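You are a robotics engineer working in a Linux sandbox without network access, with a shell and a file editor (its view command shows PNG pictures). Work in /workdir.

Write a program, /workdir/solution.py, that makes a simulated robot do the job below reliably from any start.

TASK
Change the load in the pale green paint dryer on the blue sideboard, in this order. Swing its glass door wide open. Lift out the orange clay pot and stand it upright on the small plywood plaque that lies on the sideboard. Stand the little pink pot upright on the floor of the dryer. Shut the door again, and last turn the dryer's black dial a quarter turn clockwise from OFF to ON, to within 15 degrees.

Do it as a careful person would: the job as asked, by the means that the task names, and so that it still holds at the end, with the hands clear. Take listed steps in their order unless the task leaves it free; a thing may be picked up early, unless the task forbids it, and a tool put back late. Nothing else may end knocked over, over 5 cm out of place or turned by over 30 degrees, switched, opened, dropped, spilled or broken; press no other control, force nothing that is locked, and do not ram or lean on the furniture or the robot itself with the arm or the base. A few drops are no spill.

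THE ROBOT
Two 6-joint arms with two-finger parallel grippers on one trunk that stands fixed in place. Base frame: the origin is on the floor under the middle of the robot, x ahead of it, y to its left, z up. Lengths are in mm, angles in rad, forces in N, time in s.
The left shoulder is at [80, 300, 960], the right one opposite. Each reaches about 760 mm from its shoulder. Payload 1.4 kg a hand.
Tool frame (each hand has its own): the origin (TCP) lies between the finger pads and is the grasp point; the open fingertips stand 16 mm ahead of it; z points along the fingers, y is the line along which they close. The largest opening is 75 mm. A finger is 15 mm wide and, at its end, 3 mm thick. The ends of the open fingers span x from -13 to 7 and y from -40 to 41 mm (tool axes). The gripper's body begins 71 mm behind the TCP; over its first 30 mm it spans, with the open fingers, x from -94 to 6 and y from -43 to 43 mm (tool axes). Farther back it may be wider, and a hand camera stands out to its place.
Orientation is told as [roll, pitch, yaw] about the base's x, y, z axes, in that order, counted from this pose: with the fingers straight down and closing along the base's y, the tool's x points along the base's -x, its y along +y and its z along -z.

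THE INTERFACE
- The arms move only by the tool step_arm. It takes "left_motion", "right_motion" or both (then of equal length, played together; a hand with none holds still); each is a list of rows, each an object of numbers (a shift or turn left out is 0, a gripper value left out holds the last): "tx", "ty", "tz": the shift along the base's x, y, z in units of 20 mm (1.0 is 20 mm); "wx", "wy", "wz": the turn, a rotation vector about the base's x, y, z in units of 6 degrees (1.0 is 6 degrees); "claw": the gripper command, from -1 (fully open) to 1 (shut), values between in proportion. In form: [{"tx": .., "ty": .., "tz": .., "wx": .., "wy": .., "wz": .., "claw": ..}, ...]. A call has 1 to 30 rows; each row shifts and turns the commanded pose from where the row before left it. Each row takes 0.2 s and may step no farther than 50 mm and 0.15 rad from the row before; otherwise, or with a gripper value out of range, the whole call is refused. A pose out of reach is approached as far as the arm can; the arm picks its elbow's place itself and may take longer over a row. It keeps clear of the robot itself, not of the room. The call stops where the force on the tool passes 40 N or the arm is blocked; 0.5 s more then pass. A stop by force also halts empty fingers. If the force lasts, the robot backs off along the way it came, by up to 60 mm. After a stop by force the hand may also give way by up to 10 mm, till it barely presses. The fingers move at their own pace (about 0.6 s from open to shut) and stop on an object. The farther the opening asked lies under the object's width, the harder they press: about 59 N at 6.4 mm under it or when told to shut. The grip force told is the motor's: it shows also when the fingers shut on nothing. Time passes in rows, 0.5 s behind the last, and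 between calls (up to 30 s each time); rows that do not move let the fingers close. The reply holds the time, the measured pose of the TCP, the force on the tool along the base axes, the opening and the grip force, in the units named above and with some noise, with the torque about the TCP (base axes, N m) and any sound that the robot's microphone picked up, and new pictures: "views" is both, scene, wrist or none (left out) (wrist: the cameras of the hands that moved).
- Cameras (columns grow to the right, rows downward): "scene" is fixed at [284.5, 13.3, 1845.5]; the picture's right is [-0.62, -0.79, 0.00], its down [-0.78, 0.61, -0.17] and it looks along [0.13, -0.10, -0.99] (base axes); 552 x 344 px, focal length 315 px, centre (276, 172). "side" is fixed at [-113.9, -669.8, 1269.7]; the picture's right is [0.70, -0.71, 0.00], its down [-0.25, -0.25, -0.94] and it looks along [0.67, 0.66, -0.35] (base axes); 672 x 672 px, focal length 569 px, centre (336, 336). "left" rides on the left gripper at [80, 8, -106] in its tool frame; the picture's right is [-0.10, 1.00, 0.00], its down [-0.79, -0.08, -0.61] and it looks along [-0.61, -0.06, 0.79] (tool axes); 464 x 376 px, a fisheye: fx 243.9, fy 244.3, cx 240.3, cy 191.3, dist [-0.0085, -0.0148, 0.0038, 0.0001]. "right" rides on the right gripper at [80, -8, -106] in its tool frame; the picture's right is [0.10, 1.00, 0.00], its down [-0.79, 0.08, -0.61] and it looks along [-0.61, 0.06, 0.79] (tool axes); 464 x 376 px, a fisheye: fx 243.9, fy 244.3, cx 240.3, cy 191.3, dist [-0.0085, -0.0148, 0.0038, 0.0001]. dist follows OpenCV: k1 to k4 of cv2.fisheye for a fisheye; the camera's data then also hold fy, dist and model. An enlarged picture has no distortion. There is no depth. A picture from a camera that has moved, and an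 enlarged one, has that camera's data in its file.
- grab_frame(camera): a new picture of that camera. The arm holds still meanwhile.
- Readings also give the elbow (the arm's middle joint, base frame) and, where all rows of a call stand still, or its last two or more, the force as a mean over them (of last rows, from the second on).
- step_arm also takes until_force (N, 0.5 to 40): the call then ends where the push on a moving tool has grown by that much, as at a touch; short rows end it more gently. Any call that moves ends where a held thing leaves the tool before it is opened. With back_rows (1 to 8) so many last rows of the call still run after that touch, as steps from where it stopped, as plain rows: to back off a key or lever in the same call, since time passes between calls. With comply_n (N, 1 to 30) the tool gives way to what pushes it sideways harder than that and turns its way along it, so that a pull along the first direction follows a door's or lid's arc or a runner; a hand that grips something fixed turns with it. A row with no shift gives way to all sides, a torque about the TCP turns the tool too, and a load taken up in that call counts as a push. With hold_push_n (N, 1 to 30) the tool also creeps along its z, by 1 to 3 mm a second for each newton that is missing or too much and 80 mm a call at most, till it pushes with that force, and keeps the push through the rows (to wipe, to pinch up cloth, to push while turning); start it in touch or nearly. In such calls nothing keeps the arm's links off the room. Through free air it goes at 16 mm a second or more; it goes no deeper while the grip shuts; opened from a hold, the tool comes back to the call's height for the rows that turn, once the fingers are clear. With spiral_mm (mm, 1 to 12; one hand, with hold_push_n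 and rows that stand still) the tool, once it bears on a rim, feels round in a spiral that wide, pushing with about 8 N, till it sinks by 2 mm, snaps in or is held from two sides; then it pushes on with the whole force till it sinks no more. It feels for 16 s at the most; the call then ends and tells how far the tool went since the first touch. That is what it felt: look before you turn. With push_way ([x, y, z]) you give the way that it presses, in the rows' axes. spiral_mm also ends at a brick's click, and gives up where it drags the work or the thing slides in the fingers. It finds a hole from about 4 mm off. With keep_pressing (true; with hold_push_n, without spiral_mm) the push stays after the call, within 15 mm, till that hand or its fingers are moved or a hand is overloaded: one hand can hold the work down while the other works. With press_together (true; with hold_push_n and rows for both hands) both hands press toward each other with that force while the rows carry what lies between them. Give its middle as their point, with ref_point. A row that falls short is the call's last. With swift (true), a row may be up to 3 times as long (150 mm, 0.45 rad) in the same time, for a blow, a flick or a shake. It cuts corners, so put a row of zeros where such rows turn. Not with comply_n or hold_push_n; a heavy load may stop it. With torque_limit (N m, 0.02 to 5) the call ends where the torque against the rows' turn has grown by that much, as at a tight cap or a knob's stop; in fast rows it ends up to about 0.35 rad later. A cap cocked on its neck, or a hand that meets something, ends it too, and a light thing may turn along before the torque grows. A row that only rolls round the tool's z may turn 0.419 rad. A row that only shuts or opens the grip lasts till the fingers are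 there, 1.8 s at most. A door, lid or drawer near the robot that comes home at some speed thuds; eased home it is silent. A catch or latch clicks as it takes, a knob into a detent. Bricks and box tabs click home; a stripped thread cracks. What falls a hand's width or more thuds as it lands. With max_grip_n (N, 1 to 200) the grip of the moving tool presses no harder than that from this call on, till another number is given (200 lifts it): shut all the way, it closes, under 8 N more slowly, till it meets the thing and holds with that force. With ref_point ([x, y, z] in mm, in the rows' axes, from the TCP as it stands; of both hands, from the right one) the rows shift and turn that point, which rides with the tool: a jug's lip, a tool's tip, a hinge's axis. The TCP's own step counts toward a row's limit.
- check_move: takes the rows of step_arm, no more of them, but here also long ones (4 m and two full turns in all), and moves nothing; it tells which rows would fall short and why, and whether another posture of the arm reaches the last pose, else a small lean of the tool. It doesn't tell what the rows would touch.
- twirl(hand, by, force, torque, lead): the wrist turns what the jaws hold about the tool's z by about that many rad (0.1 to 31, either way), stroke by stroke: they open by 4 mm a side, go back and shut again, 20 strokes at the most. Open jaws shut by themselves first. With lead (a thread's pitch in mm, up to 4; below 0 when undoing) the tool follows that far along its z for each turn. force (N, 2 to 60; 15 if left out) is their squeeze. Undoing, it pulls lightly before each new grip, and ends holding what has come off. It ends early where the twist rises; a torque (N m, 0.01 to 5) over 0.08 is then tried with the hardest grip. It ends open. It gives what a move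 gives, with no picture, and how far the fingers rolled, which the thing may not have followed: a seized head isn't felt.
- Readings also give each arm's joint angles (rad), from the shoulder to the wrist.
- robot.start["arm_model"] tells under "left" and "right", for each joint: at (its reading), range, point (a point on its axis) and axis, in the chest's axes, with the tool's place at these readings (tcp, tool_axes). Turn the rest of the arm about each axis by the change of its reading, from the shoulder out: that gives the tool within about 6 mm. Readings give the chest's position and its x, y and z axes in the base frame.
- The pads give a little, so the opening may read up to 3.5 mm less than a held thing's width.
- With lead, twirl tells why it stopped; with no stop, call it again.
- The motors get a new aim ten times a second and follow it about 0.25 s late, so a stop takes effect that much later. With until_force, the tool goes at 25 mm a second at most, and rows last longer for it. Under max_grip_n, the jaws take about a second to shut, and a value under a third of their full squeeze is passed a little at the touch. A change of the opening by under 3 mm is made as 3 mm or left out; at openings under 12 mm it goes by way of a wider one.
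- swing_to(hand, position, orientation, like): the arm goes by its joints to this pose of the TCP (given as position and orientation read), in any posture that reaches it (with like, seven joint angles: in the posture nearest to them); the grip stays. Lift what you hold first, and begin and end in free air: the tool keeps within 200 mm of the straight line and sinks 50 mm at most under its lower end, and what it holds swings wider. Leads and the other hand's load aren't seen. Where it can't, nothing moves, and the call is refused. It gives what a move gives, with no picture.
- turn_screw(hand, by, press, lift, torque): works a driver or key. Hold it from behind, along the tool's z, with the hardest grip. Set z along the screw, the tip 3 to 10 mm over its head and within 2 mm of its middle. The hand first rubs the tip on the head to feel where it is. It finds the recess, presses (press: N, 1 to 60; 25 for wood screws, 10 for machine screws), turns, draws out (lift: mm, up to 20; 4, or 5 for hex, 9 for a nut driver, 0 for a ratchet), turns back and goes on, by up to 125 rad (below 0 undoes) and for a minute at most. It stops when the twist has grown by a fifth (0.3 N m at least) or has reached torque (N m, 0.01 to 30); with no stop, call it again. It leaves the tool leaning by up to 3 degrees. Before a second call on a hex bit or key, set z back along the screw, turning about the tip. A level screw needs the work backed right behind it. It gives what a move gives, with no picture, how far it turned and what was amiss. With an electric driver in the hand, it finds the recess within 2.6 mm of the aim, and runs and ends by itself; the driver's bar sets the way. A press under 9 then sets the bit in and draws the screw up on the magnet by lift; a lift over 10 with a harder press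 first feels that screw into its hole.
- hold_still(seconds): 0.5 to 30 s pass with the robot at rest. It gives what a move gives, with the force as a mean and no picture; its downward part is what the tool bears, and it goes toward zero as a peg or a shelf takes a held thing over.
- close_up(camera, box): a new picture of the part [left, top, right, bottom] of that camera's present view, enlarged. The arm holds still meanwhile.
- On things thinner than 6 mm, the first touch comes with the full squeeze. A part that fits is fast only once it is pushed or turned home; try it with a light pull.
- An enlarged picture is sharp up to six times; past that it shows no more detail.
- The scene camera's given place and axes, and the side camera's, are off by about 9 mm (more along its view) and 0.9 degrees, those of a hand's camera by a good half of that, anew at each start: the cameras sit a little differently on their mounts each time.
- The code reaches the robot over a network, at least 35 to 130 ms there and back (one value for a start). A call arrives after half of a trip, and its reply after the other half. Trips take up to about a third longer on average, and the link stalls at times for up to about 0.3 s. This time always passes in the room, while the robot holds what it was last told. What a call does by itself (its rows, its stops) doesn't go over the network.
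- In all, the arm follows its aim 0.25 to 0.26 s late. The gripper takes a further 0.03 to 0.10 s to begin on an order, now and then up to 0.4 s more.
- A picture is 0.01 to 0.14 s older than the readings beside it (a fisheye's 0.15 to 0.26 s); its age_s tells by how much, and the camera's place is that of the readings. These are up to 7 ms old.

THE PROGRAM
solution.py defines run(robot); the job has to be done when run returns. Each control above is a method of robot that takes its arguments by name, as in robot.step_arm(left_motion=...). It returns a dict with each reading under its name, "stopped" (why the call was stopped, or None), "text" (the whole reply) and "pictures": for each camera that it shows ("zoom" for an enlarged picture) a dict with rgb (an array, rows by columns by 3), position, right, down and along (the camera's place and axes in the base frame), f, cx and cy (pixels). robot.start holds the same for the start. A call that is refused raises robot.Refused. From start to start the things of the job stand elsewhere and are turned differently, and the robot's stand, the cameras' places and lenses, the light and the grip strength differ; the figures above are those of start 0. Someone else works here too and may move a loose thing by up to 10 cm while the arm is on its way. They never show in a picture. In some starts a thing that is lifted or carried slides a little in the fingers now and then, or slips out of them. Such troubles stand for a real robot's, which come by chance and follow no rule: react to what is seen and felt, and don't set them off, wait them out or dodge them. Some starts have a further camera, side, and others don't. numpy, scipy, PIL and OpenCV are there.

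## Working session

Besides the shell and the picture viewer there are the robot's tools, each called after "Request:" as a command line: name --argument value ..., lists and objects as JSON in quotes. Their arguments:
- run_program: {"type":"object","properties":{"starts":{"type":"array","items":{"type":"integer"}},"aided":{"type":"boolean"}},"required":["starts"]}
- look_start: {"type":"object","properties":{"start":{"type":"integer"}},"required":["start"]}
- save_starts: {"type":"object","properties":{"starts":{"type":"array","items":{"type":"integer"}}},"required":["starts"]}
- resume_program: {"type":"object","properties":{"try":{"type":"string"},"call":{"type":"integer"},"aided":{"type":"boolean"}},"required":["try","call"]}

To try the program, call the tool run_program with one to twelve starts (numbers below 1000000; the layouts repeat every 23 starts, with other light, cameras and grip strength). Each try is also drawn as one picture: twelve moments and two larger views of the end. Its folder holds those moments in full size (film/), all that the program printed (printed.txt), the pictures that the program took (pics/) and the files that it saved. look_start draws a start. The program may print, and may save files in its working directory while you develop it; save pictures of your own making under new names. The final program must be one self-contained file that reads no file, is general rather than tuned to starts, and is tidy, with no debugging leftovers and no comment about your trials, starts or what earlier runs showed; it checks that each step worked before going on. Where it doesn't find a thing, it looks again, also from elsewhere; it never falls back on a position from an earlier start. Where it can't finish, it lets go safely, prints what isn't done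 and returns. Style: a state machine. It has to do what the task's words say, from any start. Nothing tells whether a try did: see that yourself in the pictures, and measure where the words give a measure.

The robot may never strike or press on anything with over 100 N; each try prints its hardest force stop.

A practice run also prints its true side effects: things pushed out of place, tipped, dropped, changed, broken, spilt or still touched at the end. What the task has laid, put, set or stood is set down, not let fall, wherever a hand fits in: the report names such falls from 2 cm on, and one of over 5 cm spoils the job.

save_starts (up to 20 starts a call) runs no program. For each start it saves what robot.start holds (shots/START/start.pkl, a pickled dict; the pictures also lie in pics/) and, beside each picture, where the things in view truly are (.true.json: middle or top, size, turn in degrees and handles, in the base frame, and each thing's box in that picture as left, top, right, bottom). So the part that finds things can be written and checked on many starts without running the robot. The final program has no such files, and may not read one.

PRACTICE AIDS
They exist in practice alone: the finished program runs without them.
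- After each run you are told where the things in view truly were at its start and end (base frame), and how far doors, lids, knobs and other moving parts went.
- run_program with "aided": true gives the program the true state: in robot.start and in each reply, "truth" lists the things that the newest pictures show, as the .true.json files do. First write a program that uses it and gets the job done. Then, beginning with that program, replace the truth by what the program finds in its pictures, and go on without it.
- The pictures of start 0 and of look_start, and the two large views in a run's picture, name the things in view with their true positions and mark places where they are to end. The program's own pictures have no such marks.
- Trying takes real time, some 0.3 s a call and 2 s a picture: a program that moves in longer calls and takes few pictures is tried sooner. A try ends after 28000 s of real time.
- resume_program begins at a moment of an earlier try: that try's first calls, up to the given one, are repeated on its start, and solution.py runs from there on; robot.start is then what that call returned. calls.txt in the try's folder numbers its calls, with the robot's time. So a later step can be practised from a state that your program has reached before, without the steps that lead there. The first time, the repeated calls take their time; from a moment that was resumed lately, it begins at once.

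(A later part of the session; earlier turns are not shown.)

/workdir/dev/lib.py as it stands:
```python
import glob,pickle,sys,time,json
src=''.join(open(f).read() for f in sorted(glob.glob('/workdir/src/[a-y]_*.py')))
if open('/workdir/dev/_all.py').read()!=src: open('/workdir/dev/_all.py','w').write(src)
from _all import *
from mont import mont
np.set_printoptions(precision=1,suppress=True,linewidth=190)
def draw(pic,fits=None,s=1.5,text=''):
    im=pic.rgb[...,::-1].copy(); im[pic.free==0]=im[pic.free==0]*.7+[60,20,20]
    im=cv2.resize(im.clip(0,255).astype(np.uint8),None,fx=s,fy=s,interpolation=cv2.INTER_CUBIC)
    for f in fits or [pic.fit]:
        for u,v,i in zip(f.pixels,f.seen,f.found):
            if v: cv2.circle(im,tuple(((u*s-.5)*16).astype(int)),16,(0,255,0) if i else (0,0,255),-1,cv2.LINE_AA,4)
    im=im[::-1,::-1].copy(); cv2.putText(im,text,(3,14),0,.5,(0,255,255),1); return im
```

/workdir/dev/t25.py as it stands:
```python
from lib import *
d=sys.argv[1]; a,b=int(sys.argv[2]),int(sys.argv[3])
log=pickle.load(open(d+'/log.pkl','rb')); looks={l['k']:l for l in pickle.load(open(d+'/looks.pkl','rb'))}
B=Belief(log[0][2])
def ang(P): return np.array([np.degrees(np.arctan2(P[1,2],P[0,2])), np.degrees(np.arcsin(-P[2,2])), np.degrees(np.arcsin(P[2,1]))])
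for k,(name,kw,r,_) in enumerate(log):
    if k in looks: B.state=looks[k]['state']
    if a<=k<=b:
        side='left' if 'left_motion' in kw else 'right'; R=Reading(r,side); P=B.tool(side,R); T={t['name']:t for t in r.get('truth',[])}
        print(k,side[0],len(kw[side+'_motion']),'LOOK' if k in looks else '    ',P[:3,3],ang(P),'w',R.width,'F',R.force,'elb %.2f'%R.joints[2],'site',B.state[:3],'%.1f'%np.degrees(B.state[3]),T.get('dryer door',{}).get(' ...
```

Request:
run_program --starts '[2,6,3,7,8,9,10,13]' --aided true

```text
start 2: the program ran to its end; ended at 260 s after 111 calls; force stops 0; side effects: spare pot tipped; picture: runs/020_start2/film.png
truly, at the start (base frame, mm): dryer door middle [632.0, 104.0, 906.0], turned to 0.0 degrees (shut 0.0, open 110.0); spare clay pot middle [690.0, 100.0, 848.0], turned 90.0 degrees; spare plaque middle [592.0, -402.0, 803.0], turned 117.0 degrees; painted mini pot middle [715.0, -142.0, 820.0], turned -127.0 degrees; paint dryer top [710.0, 105.0, 820.0], turned 90.0 degrees; dryer dial middle [631.0, -30.0, 880.0], turned to 0.0 degrees (shut 0.0, open 90.0); lamp tray middle [727.0, -330.0, 821.0], slid to 0.0 (shut 0.0, open 115.0); lamp start key middle [730.0, -380.0, 902.0], slid to -0.0 (shut 0.0, open 3.0); UV resin lamp middle [760.0, -330.0, 850.0], turned -90.0 degrees; kitchen scale tare button middle [584.0, -675.0, 819.0], slid to -0.0 (shut 0.0, open 2.0); top sideboard drawer middle [698.0, -450.0, 628.0], slid to 0.0 (shut 0.0, open 348.0); kitchen scale middle [670.0, -620.0, 809.0], turned -90.0 degrees
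truly, at the end (base frame, mm): dryer door middle [533.0, 240.0, 906.0], turned to 104.5 degrees (shut 0.0, open 110.0); spare clay pot middle [683.0, 113.0, 846.0], turned 103.0 degrees; spare plaque middle [592.0, -402.0, 803.0], turned 117.0 degrees; painted mini pot middle [715.0, -142.0, 820.0], turned -127.0 degrees; paint dryer top [713.0, 105.0, 820.0], turned 90.0 degrees; dryer dial middle [634.0, -30.0, 880.0], turned to 0.0 degrees (shut 0.0, open 90.0); lamp start key middle [730.0, -380.0, 902.0], slid to -0.0 (shut 0.0, open 3.0)
truly, parts that move: dryer door turns from 0 (shut) to 110 (open) degrees: 0 at the start, 0 to 104.5 on the way, 104.5 at the end; dryer dial turns from 0 (shut) to 90 (open) degrees: 0 at the start, 0 to 0 on the way, 0 at the end; lamp tray slides from 0 (shut) to 115 (open) mm: 0 at the start, 0 to 0 on the way, 0 at the end; lamp start key slides from 0 (shut) to 3 (open) mm: -0 at the start, -0 to -0 on the way, -0 at the end; kitchen scale tare button slides from 0 (shut) to 2 (open) mm: -0 at the start, -0 to -0 on the way, -0 at the end; top sideboard drawer slides from 0 (shut) to 348 (open) mm: 0 at the start, 0 to 0 on the way, 0 at the end; dryer fan turns from 0 (shut) to 360 (open) degrees: 0 at the start, -0.2 to 0 on the way, -0.2 at the end; left sideboard door turns from 0 (shut) to 108 (open) degrees: 0 at the start, 0 to 0 on the way, 0 at the end
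[24 57s] take left orange pot [51.1 -0.2 19.7] 4428/y18/p15/h52/r0/a0/s27
[37 86s] MOVED orange pot [50.  0. 20.] [112.  57.  20.] hand [-38.8   5.6  98.2]
[37 86s]    sight orange pot [122.4  59.7  20.2] true [112.  57.  20.] err [10.4  2.7  0.2]
[37 86s] HARNESS [123.9  57.5  20. ] [112.  57.  20.]
[37 86s] take left orange pot [50.  0. 20.] 247/y-3/p27/h28/r0/a4/s0
[40 94s] take left orange pot [110.9  56.6  20.5] 2587/y23/p17/h48/r0/a0/s23
[56 127s] MOVED orange pot [112.  57.  20.] [43. 13. -5.] hand [-116.7  -51.3   83. ]
Trouble: the orange pot does not stand where it left the hand
[67 148s]    sight orange pot [23.8  5.  19.9] true [43. 13. -5.] err [-19.2  -8.   24.9]
[67 148s] take left orange pot [23.8  5.  19.9] 28/y-4/p30/h28/r0/a4/s-0
Trouble: the orange pot is not where it stood
[79 176s]    sight orange pot [20.6  4.6 19.8] true [43. 13. -5.] err [-22.4  -8.4  24.8]
[79 176s] take left orange pot [20.6  4.6 19.8] 27/y-4/p30/h28/r0/a4/s-0
Trouble: the orange pot is not where it stood
[93 209s]    sight orange pot [22.5  4.8 19.8] true [43. 13. -5.] err [-20.5  -8.2  24.8]
[93 209s] take left orange pot [22.5  4.8 19.8] 28/y-4/p30/h28/r0/a4/s-0
Trouble: the orange pot is not where it stood
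[107 242s]    sight orange pot [23.7  5.1 19.8] true [43. 13. -5.] err [-19.3  -7.9  24.8]
[107 242s] take left orange pot [23.7  5.1 19.8] 29/y-4/p30/h28/r0/a4/s-0
Trouble: the orange pot is not where it stood
Not done: stand the orange pot on the plaque, stand the pink pot in the dryer, shut the door, turn the dial
calls 112 time 260.2

start 6: the program ran to its end; ended at 218 s after 100 calls; force stops 0; side effects: none; picture: runs/020_start6/film.png
truly, at the start (base frame, mm): dryer door middle [632.0, 54.0, 906.0], turned to 0.0 degrees (shut 0.0, open 110.0); spare clay pot middle [690.0, 50.0, 848.0], turned 90.0 degrees; spare plaque middle [617.0, -381.0, 803.0], turned -38.0 degrees; painted mini pot middle [675.0, -198.0, 820.0], turned 9.0 degrees; paint dryer top [710.0, 55.0, 820.0], turned 90.0 degrees; dryer dial middle [631.0, -80.0, 880.0], turned to 0.0 degrees (shut 0.0, open 90.0)
truly, at the end (base frame, mm): dryer door middle [534.0, 191.0, 906.0], turned to 104.9 degrees (shut 0.0, open 110.0); spare clay pot middle [616.0, -377.0, 834.0], turned 24.0 degrees; spare plaque middle [617.0, -381.0, 803.0], turned -38.0 degrees; painted mini pot middle [675.0, -198.0, 820.0], turned 9.0 degrees; paint dryer top [713.0, 55.0, 820.0], turned 90.0 degrees; dryer dial middle [633.0, -80.0, 880.0], turned to 0.0 degrees (shut 0.0, open 90.0)
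truly, parts that move: dryer door turns from 0 (shut) to 110 (open) degrees: 0 at the start, 0 to 105.1 on the way, 104.9 at the end; dryer dial turns from 0 (shut) to 90 (open) degrees: 0 at the start, 0 to 0 on the way, 0 at the end; lamp start key slides from 0 (shut) to 3 (open) mm: -0 at the start, -0 to -0 on the way, -0 at the end; lamp tray slides from 0 (shut) to 115 (open) mm: 0 at the start, 0 to 0 on the way, 0 at the end; dryer fan turns from 0 (shut) to 360 (open) degrees: 0 at the start, -0.3 to 0 on the way, -0.2 at the end; left sideboard door turns from 0 (shut) to 108 (open) degrees: 0 at the start, 0 to 0 on the way, 0 at the end; top sideboard drawer slides from 0 (shut) to 348 (open) mm: 0 at the start, 0 to 0 on the way, 0 at the end; dial turns from 0 (shut) to 355 (open) degrees: 0 at the start, 0 to 0 on the way, 0 at the end
[25 61s] take left orange pot [48.  -0.1 20.3] 2657/y-4/p15/h52/r0/a0/s19
[37 87s] MOVED orange pot [50.  0. 20.] [116.   0.  19.] hand [-42.1  14.4  99.8]
[37 87s] HARNESS [125.2   0.9  20. ] [116.   0.  19.]
[37 87s] take left orange pot [50.  0. 20.] 248/y-1/p27/h28/r0/a4/s0
[40 94s] take left orange pot [115.3   0.1  20.3] 1824/y-5/p17/h48/r0/a0/s14
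[55 125s] MOVED orange pot [116.   0.  19.] [43.  7. 20.] hand [-119.2   19.8  105.1]
[55 125s] take left orange pot [40.   7.  19.9] 83/y-1/p30/h28/r0/a4/s-0
[75 158s] take right orange pot [-59.7 -19.3  -0.2] 12/y32/p37/h29/r0/a4/s0
Not done: stand the pink pot in the dryer, shut the door, turn the dial
calls 101 time 217.6

start 3: the program ran to its end; ended at 137 s after 61 calls; force stops 0; side effects: none; picture: runs/020_start3/film.png
truly, at the start (base frame, mm): dryer door middle [632.0, 4.0, 906.0], turned to 0.0 degrees (shut 0.0, open 110.0); spare clay pot middle [690.0, 0.0, 848.0], turned 90.0 degrees; spare plaque middle [584.0, -489.0, 803.0], turned 13.0 degrees; painted mini pot middle [628.0, -282.0, 820.0], turned 143.0 degrees; dryer dial middle [631.0, -130.0, 880.0], turned to 0.0 degrees (shut 0.0, open 90.0)
truly, at the end (base frame, mm): dryer door middle [530.0, 140.0, 906.0], turned to 105.3 degrees (shut 0.0, open 110.0); spare clay pot middle [583.0, -487.0, 834.0], turned 65.0 degrees; spare plaque middle [584.0, -489.0, 803.0], turned 13.0 degrees; painted mini pot middle [628.0, -282.0, 820.0], turned 143.0 degrees; paint dryer top [709.0, 5.0, 820.0], turned 90.0 degrees; dryer dial middle [631.0, -130.0, 880.0], turned to 0.0 degrees (shut 0.0, open 90.0)
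truly, parts that move: dryer door turns from 0 (shut) to 110 (open) degrees: 0 at the start, 0 to 105.3 on the way, 105.3 at the end; dryer dial turns from 0 (shut) to 90 (open) degrees: 0 at the start, 0 to 0 on the way, 0 at the end; lamp start key slides from 0 (shut) to 3 (open) mm: -0 at the start, -0 to -0 on the way, -0 at the end; lamp tray slides from 0 (shut) to 115 (open) mm: 0 at the start, 0 to 0 on the way, 0 at the end; dryer fan turns from 0 (shut) to 360 (open) degrees: 0 at the start, 0 to 0 on the way, 0 at the end; left sideboard door turns from 0 (shut) to 108 (open) degrees: 0 at the start, 0 to 0 on the way, 0 at the end; top sideboard drawer slides from 0 (shut) to 348 (open) mm: 0 at the start, 0 to 0 on the way, 0 at the end; kitchen scale tare button slides from 0 (shut) to 2 (open) mm: -0 at the start, -0 to -0 on the way, -0 at the end
[24 61s] take left orange pot [51.5 -0.1 19.2] 2080/y4/p17/h48/r0/a0/s19
[27 66s]    sight orange pot [56.7  0.2 19.2] true [49.  0. 20.] err [ 7.7  0.2 -0.8]
[27 66s] HARNESS [104.5  36.4  20. ] [49.  0. 20.]
[27 66s] take right orange pot [50.  0. 20.] 248/y5/p27/h28/r0/a4/s0
[44 102s] SLID orange pot [-0.5 -0.4 -4.1 -0.  -0.2 -0. ] err [ 3.6  1.3 -0. ]
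[46 107s] SLID orange pot [ 1.4 -0.  -4.2 -0.  -0.8 -0. ] err [-0.9  1.3  1.7]
[56 126s] SLID orange pot [ 0.4  0.5 -0.6  0.   1.8  0. ] err [-5.1  1.2  3.8]
Not done: stand the pink pot in the dryer, shut the door, turn the dial
calls 62 time 137.3

start 7: the program ran to its end; ended at 233 s after 99 calls; force stops 0; side effects: none; picture: runs/020_start7/film.png
truly, at the start (base frame, mm): dryer door middle [632.0, 54.0, 906.0], turned to 0.0 degrees (shut 0.0, open 110.0); spare clay pot middle [690.0, 50.0, 848.0], turned 90.0 degrees; spare plaque middle [574.0, -340.0, 803.0], turned 102.0 degrees; painted mini pot middle [572.0, -230.0, 820.0], turned 29.0 degrees; paint dryer top [710.0, 55.0, 820.0], turned 90.0 degrees; dryer dial middle [631.0, -80.0, 880.0], turned to 0.0 degrees (shut 0.0, open 90.0)
truly, at the end (base frame, mm): dryer door middle [530.0, 190.0, 906.0], turned to 104.6 degrees (shut 0.0, open 110.0); spare clay pot middle [573.0, -343.0, 834.0], turned 71.0 degrees; spare plaque middle [574.0, -340.0, 803.0], turned 102.0 degrees; painted mini pot middle [572.0, -230.0, 820.0], turned 29.0 degrees; paint dryer top [710.0, 55.0, 820.0], turned 90.0 degrees; dryer dial middle [631.0, -80.0, 880.0], turned to 0.0 degrees (shut 0.0, open 90.0)
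truly, parts that move: dryer door turns from 0 (shut) to 110 (open) degrees: 0 at the start, 0 to 104.6 on the way, 104.6 at the end; dryer dial turns from 0 (shut) to 90 (open) degrees: 0 at the start, 0 to 0 on the way, 0 at the end; lamp start key slides from 0 (shut) to 3 (open) mm: -0 at the start, -0 to -0 on the way, -0 at the end; lamp tray slides from 0 (shut) to 115 (open) mm: 0 at the start, 0 to 0 on the way, 0 at the end; dryer fan turns from 0 (shut) to 360 (open) degrees: 0 at the start, 0 to 0 on the way, 0 at the end; left sideboard door turns from 0 (shut) to 108 (open) degrees: 0 at the start, 0 to 0 on the way, 0 at the end; top sideboard drawer slides from 0 (shut) to 348 (open) mm: 0 at the start, 0 to 0 on the way, 0 at the end; kitchen scale tare button slides from 0 (shut) to 2 (open) mm: -0 at the start, -0 to -0 on the way, -0 at the end
[28 64s] take left orange pot [50.7 -0.  19.5] 759/y1/p24/h36/r0/a0/s14
[42 91s] MOVED orange pot [50.  0. 20.] [92. 25. 20.] hand [-61.6  23.7  81.1]
[42 91s] HARNESS [97.  24.5 20. ] [92. 25. 20.]
[42 91s] take right orange pot [50.  0. 20.] 361/y9/p24/h35/r0/a4/s-0
[45 106s] take left orange pot [93.  25.1 20.3] 531/y6/p24/h36/r0/a0/s14
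[58 143s] MOVED orange pot [92. 25. 20.] [46. 11. 20.] hand [-115.3   -6.6   80.3]
[58 143s] take left orange pot [45.6  9.6 19.9] 128/y-2/p30/h28/r0/a4/s-0
[60 147s] MOVED orange pot [46. 11. 20.] [ 87. -37.  20.] hand [-33.7   8.9 101.1]
[60 147s] take left orange pot [ 87.9 -36.7  20. ] 732/y-19/p24/h36/r0/a0/s14
[73 175s] MOVED orange pot [ 87. -37.  20.] [41.  3. 20.] hand [-111.    60.5   78.6]
[73 175s] take right orange pot [42.2  1.9 19.8] 262/y15/p27/h28/r0/a4/s0
[86 206s] SLID orange pot [ 2.1 -0.1 -4.1 -0.   0.5 -0. ] err [-2.6  0.2  0.4]
[88 211s] SLID orange pot [-4.3 -0.5 -3.2  0.   0.   0. ] err [-1.5  0.6  0.7]
Not done: stand the pink pot in the dryer, shut the door, turn the dial
calls 100 time 233.3

start 8: the program ran to its end; ended at 158 s after 68 calls; force stops 0; side effects: none; picture: runs/020_start8/film.png
truly, at the start (base frame, mm): dryer door middle [632.0, 54.0, 906.0], turned to 0.0 degrees (shut 0.0, open 110.0); spare clay pot middle [690.0, 50.0, 848.0], turned 90.0 degrees; spare plaque middle [573.0, -440.0, 803.0], turned 9.0 degrees; painted mini pot middle [677.0, -195.0, 820.0], turned 173.0 degrees; dryer dial middle [631.0, -80.0, 880.0], turned to 0.0 degrees (shut 0.0, open 90.0)
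truly, at the end (base frame, mm): dryer door middle [530.0, 190.0, 906.0], turned to 104.9 degrees (shut 0.0, open 110.0); spare clay pot middle [575.0, -442.0, 834.0], turned 30.0 degrees; spare plaque middle [573.0, -440.0, 803.0], turned 9.0 degrees; painted mini pot middle [677.0, -195.0, 820.0], turned 173.0 degrees; paint dryer top [710.0, 55.0, 820.0], turned 90.0 degrees; dryer dial middle [631.0, -80.0, 880.0], turned to 0.0 degrees (shut 0.0, open 90.0)
truly, parts that move: dryer door turns from 0 (shut) to 110 (open) degrees: 0 at the start, 0 to 104.9 on the way, 104.9 at the end; dryer dial turns from 0 (shut) to 90 (open) degrees: 0 at the start, 0 to 0 on the way, 0 at the end; lamp start key slides from 0 (shut) to 3 (open) mm: -0 at the start, -0 to -0 on the way, -0 at the end; lamp tray slides from 0 (shut) to 115 (open) mm: 0 at the start, 0 to 0 on the way, 0 at the end; dryer fan turns from 0 (shut) to 360 (open) degrees: 0 at the start, 0 to 0 on the way, -0 at the end; left sideboard door turns from 0 (shut) to 108 (open) degrees: 0 at the start, 0 to 0 on the way, 0 at the end; top sideboard drawer slides from 0 (shut) to 348 (open) mm: 0 at the start, 0 to 0 on the way, 0 at the end; kitchen scale tare button slides from 0 (shut) to 2 (open) mm: -0 at the start, -0 to -0 on the way, -0 at the end
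[24 60s] take left orange pot [49.3 -0.2 20.2] 611/y-25/p24/h36/r0/a0/s14
Trouble: there is no clear way for the left hand
[24 60s] take left orange pot [49.3 -0.2 20.2] 232/y-3/p27/h28/r0/a4/s0
[40 92s] take right orange pot [-58.1 -20.1   0.1] 13/y32/p37/h29/r0/a4/s0
Not done: stand the pink pot in the dryer, shut the door, turn the dial
calls 69 time 158.3

start 9: the program ran to its end; ended at 184 s after 80 calls; force stops 0; side effects: none; picture: runs/020_start9/film.png
truly, at the start (base frame, mm): dryer door middle [582.0, 104.0, 906.0], turned to 0.0 degrees (shut 0.0, open 110.0); spare clay pot middle [640.0, 100.0, 848.0], turned 90.0 degrees; spare plaque middle [526.0, -357.0, 803.0], turned -160.0 degrees; painted mini pot middle [523.0, -161.0, 820.0], turned 79.0 degrees; dryer dial middle [581.0, -30.0, 880.0], turned to 0.0 degrees (shut 0.0, open 90.0)
truly, at the end (base frame, mm): dryer door middle [491.0, 243.0, 906.0], turned to 103.2 degrees (shut 0.0, open 110.0); spare clay pot middle [524.0, -356.0, 834.0], turned 34.0 degrees; spare plaque middle [526.0, -357.0, 803.0], turned -159.0 degrees; painted mini pot middle [523.0, -161.0, 820.0], turned 79.0 degrees; paint dryer top [672.0, 112.0, 820.0], turned 90.0 degrees; dryer dial middle [594.0, -24.0, 880.0], turned to 0.0 degrees (shut 0.0, open 90.0); lamp start key middle [680.0, -380.0, 902.0], slid to -0.0 (shut 0.0, open 3.0); lamp tray middle [677.0, -330.0, 821.0], slid to 0.0 (shut 0.0, open 115.0)
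truly, parts that move: dryer door turns from 0 (shut) to 110 (open) degrees: 0 at the start, 0 to 103.8 on the way, 103.2 at the end; dryer dial turns from 0 (shut) to 90 (open) degrees: 0 at the start, 0 to 0 on the way, 0 at the end; lamp start key slides from 0 (shut) to 3 (open) mm: -0 at the start, -0 to -0 on the way, -0 at the end; lamp tray slides from 0 (shut) to 115 (open) mm: 0 at the start, 0 to 0 on the way, 0 at the end; dryer fan turns from 0 (shut) to 360 (open) degrees: 0 at the start, 0 to 0.6 on the way, 0.6 at the end; left sideboard door turns from 0 (shut) to 108 (open) degrees: 0 at the start, 0 to 0 on the way, 0 at the end; top sideboard drawer slides from 0 (shut) to 348 (open) mm: 0 at the start, 0 to 0 on the way, 0 at the end; kitchen scale tare button slides from 0 (shut) to 2 (open) mm: -0 at the start, -0 to -0 on the way, -0 at the end
[24 58s] take right orange pot [47.4  0.1 20.4] 263/y34/p24/h36/r0/a0/s14
[31 76s] REDISCOVERED [ 603.4   90.2  800.2   -0.  -114.9  341.9  191.6   -0.   102.8]
[31 76s] MOVED orange pot [50.  0. 20.] [62.  6. 20.] hand [-20.9 -46.8  56.7]
[31 76s]    sight orange pot [52.8  1.4 19.4] true [62.  6. 20.] err [-9.2 -4.6 -0.6]
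[31 76s] HARNESS [38.2 53.7 20. ] [62.  6. 20.]
[34 84s]    sight plaque [ -77.1 -461.1    7.1] true [ -61.2 -456.     6. ] err [-15.9  -5.2   1.1]
[34 84s] take left orange pot [50.  0. 20.] 247/y-3/p27/h28/r0/a4/s0
[37 97s]    sight orange pot [50.8  0.2 19.6] true [62.  6. 20.] err [-11.2  -5.8  -0.4]
[39 100s]    sight orange pot [51.2  0.1 19.6] true [62.  6. 20.] err [-10.8  -5.9  -0.4]
[48 113s] SLID orange pot [ 1.2  0.3 -4.6 -0.  -1.8 -0. ] err [-11.1  -7.1   1.1]
[50 117s] SLID orange pot [ 0.3 -0.4 -1.4 -0.  -0.1 -0. ] err [-13.   -5.    0.8]
[52 119s] SLID orange pot [0.5 0.1 0.3 0.  1.2 0. ] err [-13.9  -6.    1.3]
[56 126s]    sight orange pot [-55.  -24.2  -0. ] true [-43. -18.   0.] err [-12.   -6.2  -0. ]
[56 126s] take right orange pot [-55.  -24.2  -0. ] 13/y33/p37/h29/r0/a4/s0
[59 142s]    sight orange pot [-56.1 -23.9  -0.2] true [-43. -18.   0.] err [-13.1  -5.9  -0.2]
[61 146s]    sight orange pot [-55.4 -24.2  -0.4] true [-43. -18.   0.] err [-12.4  -6.2  -0.4]
[69 160s] SLID orange pot [-0.2 -0.1  0.7 -0.   0.7  0. ] err [-12.5  -5.6   0.6]
[71 165s] SLID orange pot [ 0.1 -0.4  0.4 -0.   0.9  0. ] err [-12.8  -5.6   0.3]
[71 165s]    sight plaque [ -77. -461.    7.] true [ -61.2 -456.     6. ] err [-15.9  -5.    1. ]
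[73 170s] SLID orange pot [-0.4  0.7 -0.1  0.  -0.8 -0. ] err [-12.9  -5.5   0.8]
[73 170s]    sight plaque [ -76.5 -461.3    7.4] true [ -61.2 -456.     6. ] err [-15.3  -5.3   1.4]
[75 173s] SLID orange pot [ 0.4 -0.6 -0.4  0.  -0.8 -0. ] err [-13.5  -6.7   2.2]
[75 173s]    sight plaque [ -76.  -462.2    7.2] true [ -61.2 -456.     6. ] err [-14.8  -6.2   1.2]
[79 180s]    sight orange pot [ -79.7 -462.1    5.7] true [ -66. -456.    6.] err [-13.7  -6.1  -0.3]
[79 180s]    sight plaque [ -76.3 -462.1    7.2] true [ -61.2 -455.9    6. ] err [-15.1  -6.2   1.2]
Not done: stand the pink pot in the dryer, shut the door, turn the dial
calls 81 time 183.5

start 10: the program ran to its end; ended at 181 s after 80 calls; force stops 0; side effects: none; picture: runs/020_start10/film.png
truly, at the start (base frame, mm): dryer door middle [632.0, 54.0, 906.0], turned to 0.0 degrees (shut 0.0, open 110.0); spare clay pot middle [690.0, 50.0, 848.0], turned 90.0 degrees; spare plaque middle [604.0, -323.0, 803.0], turned 76.0 degrees; painted mini pot middle [573.0, -229.0, 820.0], turned -92.0 degrees; paint dryer top [710.0, 55.0, 820.0], turned 90.0 degrees; dryer dial middle [631.0, -80.0, 880.0], turned to 0.0 degrees (shut 0.0, open 90.0)
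truly, at the end (base frame, mm): dryer door middle [531.0, 190.0, 906.0], turned to 104.8 degrees (shut 0.0, open 110.0); spare clay pot middle [606.0, -325.0, 834.0], turned 77.0 degrees; spare plaque middle [604.0, -323.0, 803.0], turned 76.0 degrees; painted mini pot middle [573.0, -229.0, 820.0], turned -92.0 degrees; paint dryer top [710.0, 55.0, 820.0], turned 90.0 degrees; dryer dial middle [631.0, -80.0, 880.0], turned to 0.0 degrees (shut 0.0, open 90.0)
truly, parts that move: dryer door turns from 0 (shut) to 110 (open) degrees: 0 at the start, 0 to 104.8 on the way, 104.8 at the end; dryer dial turns from 0 (shut) to 90 (open) degrees: 0 at the start, 0 to 0 on the way, 0 at the end; lamp start key slides from 0 (shut) to 3 (open) mm: -0 at the start, -0 to -0 on the way, -0 at the end; lamp tray slides from 0 (shut) to 115 (open) mm: 0 at the start, 0 to 0 on the way, 0 at the end; dryer fan turns from 0 (shut) to 360 (open) degrees: 0 at the start, 0 to 0 on the way, -0 at the end; left sideboard door turns from 0 (shut) to 108 (open) degrees: 0 at the start, 0 to 0 on the way, 0 at the end; top sideboard drawer slides from 0 (shut) to 348 (open) mm: 0 at the start, 0 to 0 on the way, 0 at the end
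[26 61s] take left orange pot [48.  -0.1 20.5] 3278/y-18/p15/h52/r0/a0/s23
[39 89s] MOVED orange pot [50.  0. 20.] [114. -42.  20.] hand [-42.9  13.4  97.3]
[39 89s] HARNESS [119.2 -42.9  20. ] [114. -42.  20.]
[39 89s] take left orange pot [50.  0. 20.] 249/y-2/p27/h28/r0/a4/s0
[42 96s] take left orange pot [115.  -43.1  19.5] 2712/y-18/p17/h48/r0/a0/s23
[55 125s] MOVED orange pot [114. -42.  20.] [38.  3. 20.] hand [-121.9   58.9   96.2]
[55 125s] take right orange pot [41.4  2.4 19.7] 269/y15/p27/h28/r0/a4/s0
Not done: stand the pink pot in the dryer, shut the door, turn the dial
calls 81 time 180.7

start 13: the program ran to its end; ended at 90 s after 36 calls; force stops 0; side effects: paint dryer is still touched; picture: runs/020_start13/film.png
truly, at the start (base frame, mm): dryer door middle [632.0, 54.0, 906.0], turned to 0.0 degrees (shut 0.0, open 110.0); spare clay pot middle [690.0, 50.0, 848.0], turned 90.0 degrees; spare plaque middle [596.0, -474.0, 803.0], turned -34.0 degrees; painted mini pot middle [633.0, -193.0, 820.0], turned -122.0 degrees; paint dryer top [710.0, 55.0, 820.0], turned 90.0 degrees; dryer dial middle [631.0, -80.0, 880.0], turned to 0.0 degrees (shut 0.0, open 90.0)
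truly, at the end (base frame, mm): dryer door middle [555.0, 196.0, 906.0], turned to 105.2 degrees (shut 0.0, open 110.0); spare clay pot middle [720.0, 62.0, 848.0], turned 93.0 degrees; spare plaque middle [596.0, -474.0, 803.0], turned -34.0 degrees; painted mini pot middle [633.0, -193.0, 820.0], turned -122.0 degrees; paint dryer top [740.0, 68.0, 820.0], turned 93.0 degrees; dryer dial middle [668.0, -70.0, 880.0], turned to 0.0 degrees (shut 0.0, open 90.0); paint dryer middle [757.0, 37.0, 902.0], turned -87.0 degrees; dryer fan middle [833.0, 72.0, 910.0], turned to 0.9 degrees (shut 0.0, open 360.0); paint dryer cord middle [946.0, -119.0, 826.0]; paint dryer plug middle [985.0, -150.0, 940.0], turned -90.0 degrees; lamp tray middle [727.0, -380.0, 821.0], slid to 0.0 (shut 0.0, open 115.0); UV resin lamp middle [760.0, -380.0, 850.0], turned -90.0 degrees; left sideboard door middle [559.0, -7.0, 425.0], turned to 0.0 degrees (shut 0.0, open 108.0)
truly, parts that move: dryer door turns from 0 (shut) to 110 (open) degrees: 0 at the start, 0 to 105.2 on the way, 105.2 at the end; dryer dial turns from 0 (shut) to 90 (open) degrees: 0 at the start, 0 to 0 on the way, 0 at the end; lamp start key slides from 0 (shut) to 3 (open) mm: -0 at the start, -0 to -0 on the way, -0 at the end; lamp tray slides from 0 (shut) to 115 (open) mm: 0 at the start, 0 to 0 on the way, 0 at the end; dryer fan turns from 0 (shut) to 360 (open) degrees: 0 at the start, 0 to 0.9 on the way, 0.9 at the end; left sideboard door turns from 0 (shut) to 108 (open) degrees: 0 at the start, 0 to 0 on the way, 0 at the end
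[24 61s] take right orange pot [50.5 -0.2 20.1] 870/y33/p20/h43/r0/a0/s19
[35 84s] MOVED orange pot [52.  1. 20.] [80. 12. 20.] hand [ 15.4 -22.6  59.2]
[35 84s] HARNESS [53.2 62.3 20. ] [80. 12. 20.]
[35 84s] take left orange pot [50.  0. 20.] 249/y-2/p27/h28/r0/a4/s0
Trouble: there is no clear way for the right hand
[36 90s] take left orange pot [50.  0. 20.] 249/y-2/p27/h28/r0/a4/s0
Trouble: there is no clear way for the right hand
[36 90s] take left orange pot [50.  0. 20.] 249/y-2/p27/h28/r0/a4/s0
Trouble: there is no clear way for the right hand
[36 90s] take left orange pot [50.  0. 20.] 249/y-2/p27/h28/r0/a4/s0
Trouble: there is no clear way for the right hand
Not done: stand the orange pot on the plaque, stand the pink pot in the dryer, shut the door, turn the dial
calls 37 time 89.6
```

```bash
cd /workdir/dev; python t25.py ../runs/020_start2 44 57 | cut -c1-210; echo; python t25.py ../runs/020_start9 24 32| cut -c1-210; echo;  python t25.py ../runs/020_start13 24 36| cut -c1-210
```

```text
44 l 12      [43.1 27.3 70.9] [23.  17.2 -0.3] w 69.0 F [-6.5  1.5  1.3] elb 1.33 site [626.1 104.2 799.1] 0.8 [634.0, 211.0, 900.0] [752.0, 157.0, 848.0] 
45 l 1 LOOK [42.2 24.9 71. ] [22.8 17.2 -0.5] w 69.0 F [-5.2  2.1  1. ] elb 1.33 site [626.2 104.3 799. ] 0.8 [634.0, 211.0, 900.0] [752.0, 157.0, 848.0] (np.int64(88), np.int64(137))
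46 l 5      [68.4 39.4 66.8] [23.  17.   0.1] w 69.0 F [-8.   2.2  1.7] elb 1.19 site [626.2 104.3 799. ] 0.8 [634.0, 211.0, 900.0] [752.0, 157.0, 848.0] 
47 l 1 LOOK [68.4 39.4 66.9] [23.  17.   0.1] w 69.0 F [-6.6  2.8  0.4] elb 1.19 site [626.2 104.3 799. ] 0.8 [634.0, 211.0, 900.0] [752.0, 157.0, 848.0] (np.int64(40), np.int64(86))
48 l 4      [91.9 46.9 68.9] [22.3 16.7 -0.5] w 69.0 F [-11.5   3.7   0.8] elb 1.04 site [626.2 104.3 799. ] 0.8 [635.0, 211.0, 900.0] [753.0, 157.0, 848.0] 
49 l 2      [93.6 47.2 69.6] [22.5 16.8  0.1] w 69.0 F [-10.1   3.1   1.1] elb 1.03 site [626.2 104.3 799. ] 0.8 [637.0, 211.0, 900.0] [755.0, 156.0, 848.0] 
50 l 2      [93.7 47.2 68.8] [22.6 16.9 -0.3] w 69.0 F [-11.1   4.2   2.7] elb 1.02 site [626.2 104.3 799. ] 0.8 [637.0, 211.0, 900.0] [755.0, 156.0, 848.0] 
51 l 2      [94.  47.2 69.3] [22.5 16.8 -0.4] w 69.0 F [-6.3  1.9  1.5] elb 1.02 site [626.2 104.3 799. ] 0.8 [637.0, 211.0, 900.0] [755.0, 156.0, 848.0] 
52 l 5      [94.1 47.6 69.6] [22.5 16.7 -0.5] w 59.2 F [ 0.1 -1.1  1.9] elb 1.02 site [626.2 104.3 799. ] 0.8 [637.0, 211.0, 900.0] [757.0, 157.0, 848.0] 
53 l 20      [18.6 -0.2 60.7] [22.8 17.7  0.7] w 57.5 F [ 6.3 -2.9 -2.8] elb 1.37 site [626.2 104.3 799. ] 0.8 [637.0, 211.0, 900.0] [698.0, 119.0, 853.0] 
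54 l 4      [18.5 -0.2 60.8] [22.8 17.8  0.8] w 75.1 F [ 4.2 -1.5 -1.6] elb 1.37 site [626.2 104.3 799. ] 0.8 [637.0, 211.0, 900.0] [683.0, 113.0, 846.0] 
55 l 19      [-115.9  -52.5   84.5] [23.  18.5  1.9] w 75.1 F [ 2.5 -0.1 -2.1] elb 1.74 site [626.2 104.3 799. ] 0.8 [637.0, 211.0, 900.0] [683.0, 113.0, 846.0] 
56 l 1 LOOK [-116.7  -51.3   83. ] [23.3 18.6  1.9] w 75.1 F [ 0.8 -0.7 -2.5] elb 1.74 site [627.3 104.7 799.2] 0.8 [637.0, 211.0, 900.0] [683.0, 113.0, 846.0] (np.int64(199), np.int64(282))
57 l 8      [-119.5   13.4  108.7] [-11.8  33.2  -0.2] w 75.1 F [ 3.  -2.2 -0.6] elb 2.07 site [627.3 104.7 799.2] 0.8 [637.0, 211.0, 900.0] [683.0, 113.0, 846.0] 

24 l 1 LOOK [-120.2    9.7  107.2] [-11.9  32.9  -0.2] w 74.7 F [ 0.2 -0.9  1.4] elb 2.18 site [592.2  82.2 799.1] -1.7 [584.0, 211.0, 900.0] [640.0, 100.0, 848.0] (np.int64(242), np.int64(291))
25 l 19      [-276.5  208.7  278.4] [ 1.8 35.5 -0.1] w 74.7 F [ 0.  -0.9 -2. ] elb 2.13 site [592.2  82.2 799.1] -1.7 [584.0, 211.0, 900.0] [640.0, 100.0, 848.0] 
26 r 20      [-85.5 -89.   84.5] [33.8 24.1 -0.1] w 75.0 F [-2.8 -3.1  1.5] elb 2.04 site [592.2  82.2 799.1] -1.7 [584.0, 211.0, 900.0] [640.0, 100.0, 848.0] 
27 r 4      [-84.7 -88.2  86.1] [33.8 23.9 -0.1] w 72.0 F [-3.3 -2.   1.6] elb 2.04 site [592.2  82.2 799.1] -1.7 [584.0, 211.0, 900.0] [640.0, 100.0, 848.0] 
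28 r 1 LOOK [-81.3 -89.9  84.5] [33.3 24.1 -0.5] w 72.0 F [-3.  -2.   0.8] elb 2.04 site [592.3  82.1 800.3] -1.6 [584.0, 211.0, 900.0] [640.0, 100.0, 848.0] (np.int64(210), np.int64(257))
29 r 12      [ -8.9 -43.2  56.8] [32.4 24.2 -0.2] w 71.7 F [-13.9  -8.4   3.4] elb 1.59 site [592.3  82.1 800.3] -1.6 [594.0, 216.0, 900.0] [651.0, 106.0, 848.0] 
30 r 2      [ -6.6 -41.9  56.7] [32.  24.2 -0.4] w 72.0 F [-12.9  -6.8   1.6] elb 1.57 site [592.3  82.1 800.3] -1.6 [596.0, 217.0, 900.0] [652.0, 106.0, 848.0] 
31 r 1 LOOK [-20.9 -46.8  56.7] [31.9 24.3 -0.4] w 72.0 F [-12.   -7.4   2.2] elb 1.57 site [603.4  90.2 800.2] -1.2 [596.0, 217.0, 900.0] [652.0, 106.0, 848.0] (np.int64(124), np.int64(165))
32 r 23      [-159.1 -444.7  129.9] [-6. 48.  0.] w 72.0 F [-0.8  0.6 -0.1] elb 2.18 site [603.4  90.2 800.2] -1.2 [596.0, 217.0, 900.0] [652.0, 106.0, 848.0] 

24 l 1 LOOK [-123.6   12.1  105.8] [-11.6  33.5   0.3] w 74.9 F [-0.1  0.3  1.3] elb 1.95 site [636.2  60.5 801.2] 1.0 [634.0, 161.0, 900.0] [690.0, 50.0, 848.0] (np.int64(234), np.int64(279))
25 l 21      [-313.6  243.6  281.6] [-1.  34.7 -0. ] w 74.9 F [ 1.1 -0.6 -2. ] elb 2.13 site [636.2  60.5 801.2] 1.0 [634.0, 161.0, 900.0] [690.0, 50.0, 848.0] 
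26 r 20      [-88.4 -88.1  90.8] [32.8 20.1  0.3] w 74.9 F [-3.9 -2.   1.3] elb 1.97 site [636.2  60.5 801.2] 1.0 [634.0, 161.0, 900.0] [690.0, 50.0, 848.0] 
27 r 4      [-88.7 -87.6  90.7] [32.9 20.1  0.1] w 72.0 F [-4.4 -2.1  1. ] elb 1.97 site [636.2  60.5 801.2] 1.0 [634.0, 161.0, 900.0] [690.0, 50.0, 848.0] 
28 r 1 LOOK [-88.  -90.3  90.1] [32.2 20.3 -0.2] w 72.0 F [-3.9 -2.1  2.1] elb 1.97 site [636.6  60.6 801.5] 1.1 [634.0, 161.0, 900.0] [690.0, 50.0, 848.0] (np.int64(274), np.int64(317))
29 r 12      [-14.  -40.6  62.8] [32.6 20.3 -0.1] w 71.7 F [-13.5  -5.6   2.9] elb 1.49 site [636.6  60.6 801.5] 1.1 [636.0, 162.0, 900.0] [692.0, 51.0, 848.0] 
30 r 1 LOOK [-16.2 -40.6  61.6] [32.8 20.6 -0.1] w 71.7 F [-12.9  -6.9   2.6] elb 1.49 site [637.   61.9 801.3] 1.2 [636.0, 162.0, 900.0] [692.0, 51.0, 848.0] (np.int64(106), np.int64(154))
31 r 5      [ 17.3 -27.6  61.6] [30.9 20.6 -0.4] w 72.0 F [-15.3  -6.9   1.5] elb 1.23 site [637.   61.9 801.3] 1.2 [659.0, 170.0, 900.0] [720.0, 62.0, 848.0] 
32 r 2      [ 18.3 -28.7  61.6] [30.8 20.5 -0.3] w 72.0 F [-10.7  -4.9   2.2] elb 1.23 site [637.   61.9 801.3] 1.2 [659.0, 171.0, 900.0] [720.0, 62.0, 848.0] 
33 r 2      [ 15.4 -24.   58.5] [33.  20.3 -0.2] w 72.0 F [-3.7 -2.1  2.5] elb 1.23 site [637.   61.9 801.3] 1.2 [659.0, 171.0, 900.0] [720.0, 62.0, 848.0] 
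34 r 2      [ 15.2 -22.1  58.9] [32.7 20.7  0.3] w 71.7 F [-11.   -5.7  -1.6] elb 1.22 site [637.   61.9 801.3] 1.2 [659.0, 171.0, 900.0] [720.0, 62.0, 848.0] 
35 r 1 LOOK [ 15.4 -22.6  59.2] [32.7 20.7  0.3] w 72.0 F [-6.  -3.3 -1.6] elb 1.22 site [637.   61.9 801.3] 1.2 [659.0, 171.0, 900.0] [720.0, 62.0, 848.0] (np.int64(73), np.int64(122))
36 r 4      [ 15.  -21.9  59.4] [32.8 20.7  0.4] w 74.9 F [-4.4 -1.6 -2. ] elb 1.22 site [637.   61.9 801.3] 1.2 [659.0, 170.0, 900.0] [720.0, 62.0, 848.0] 
```

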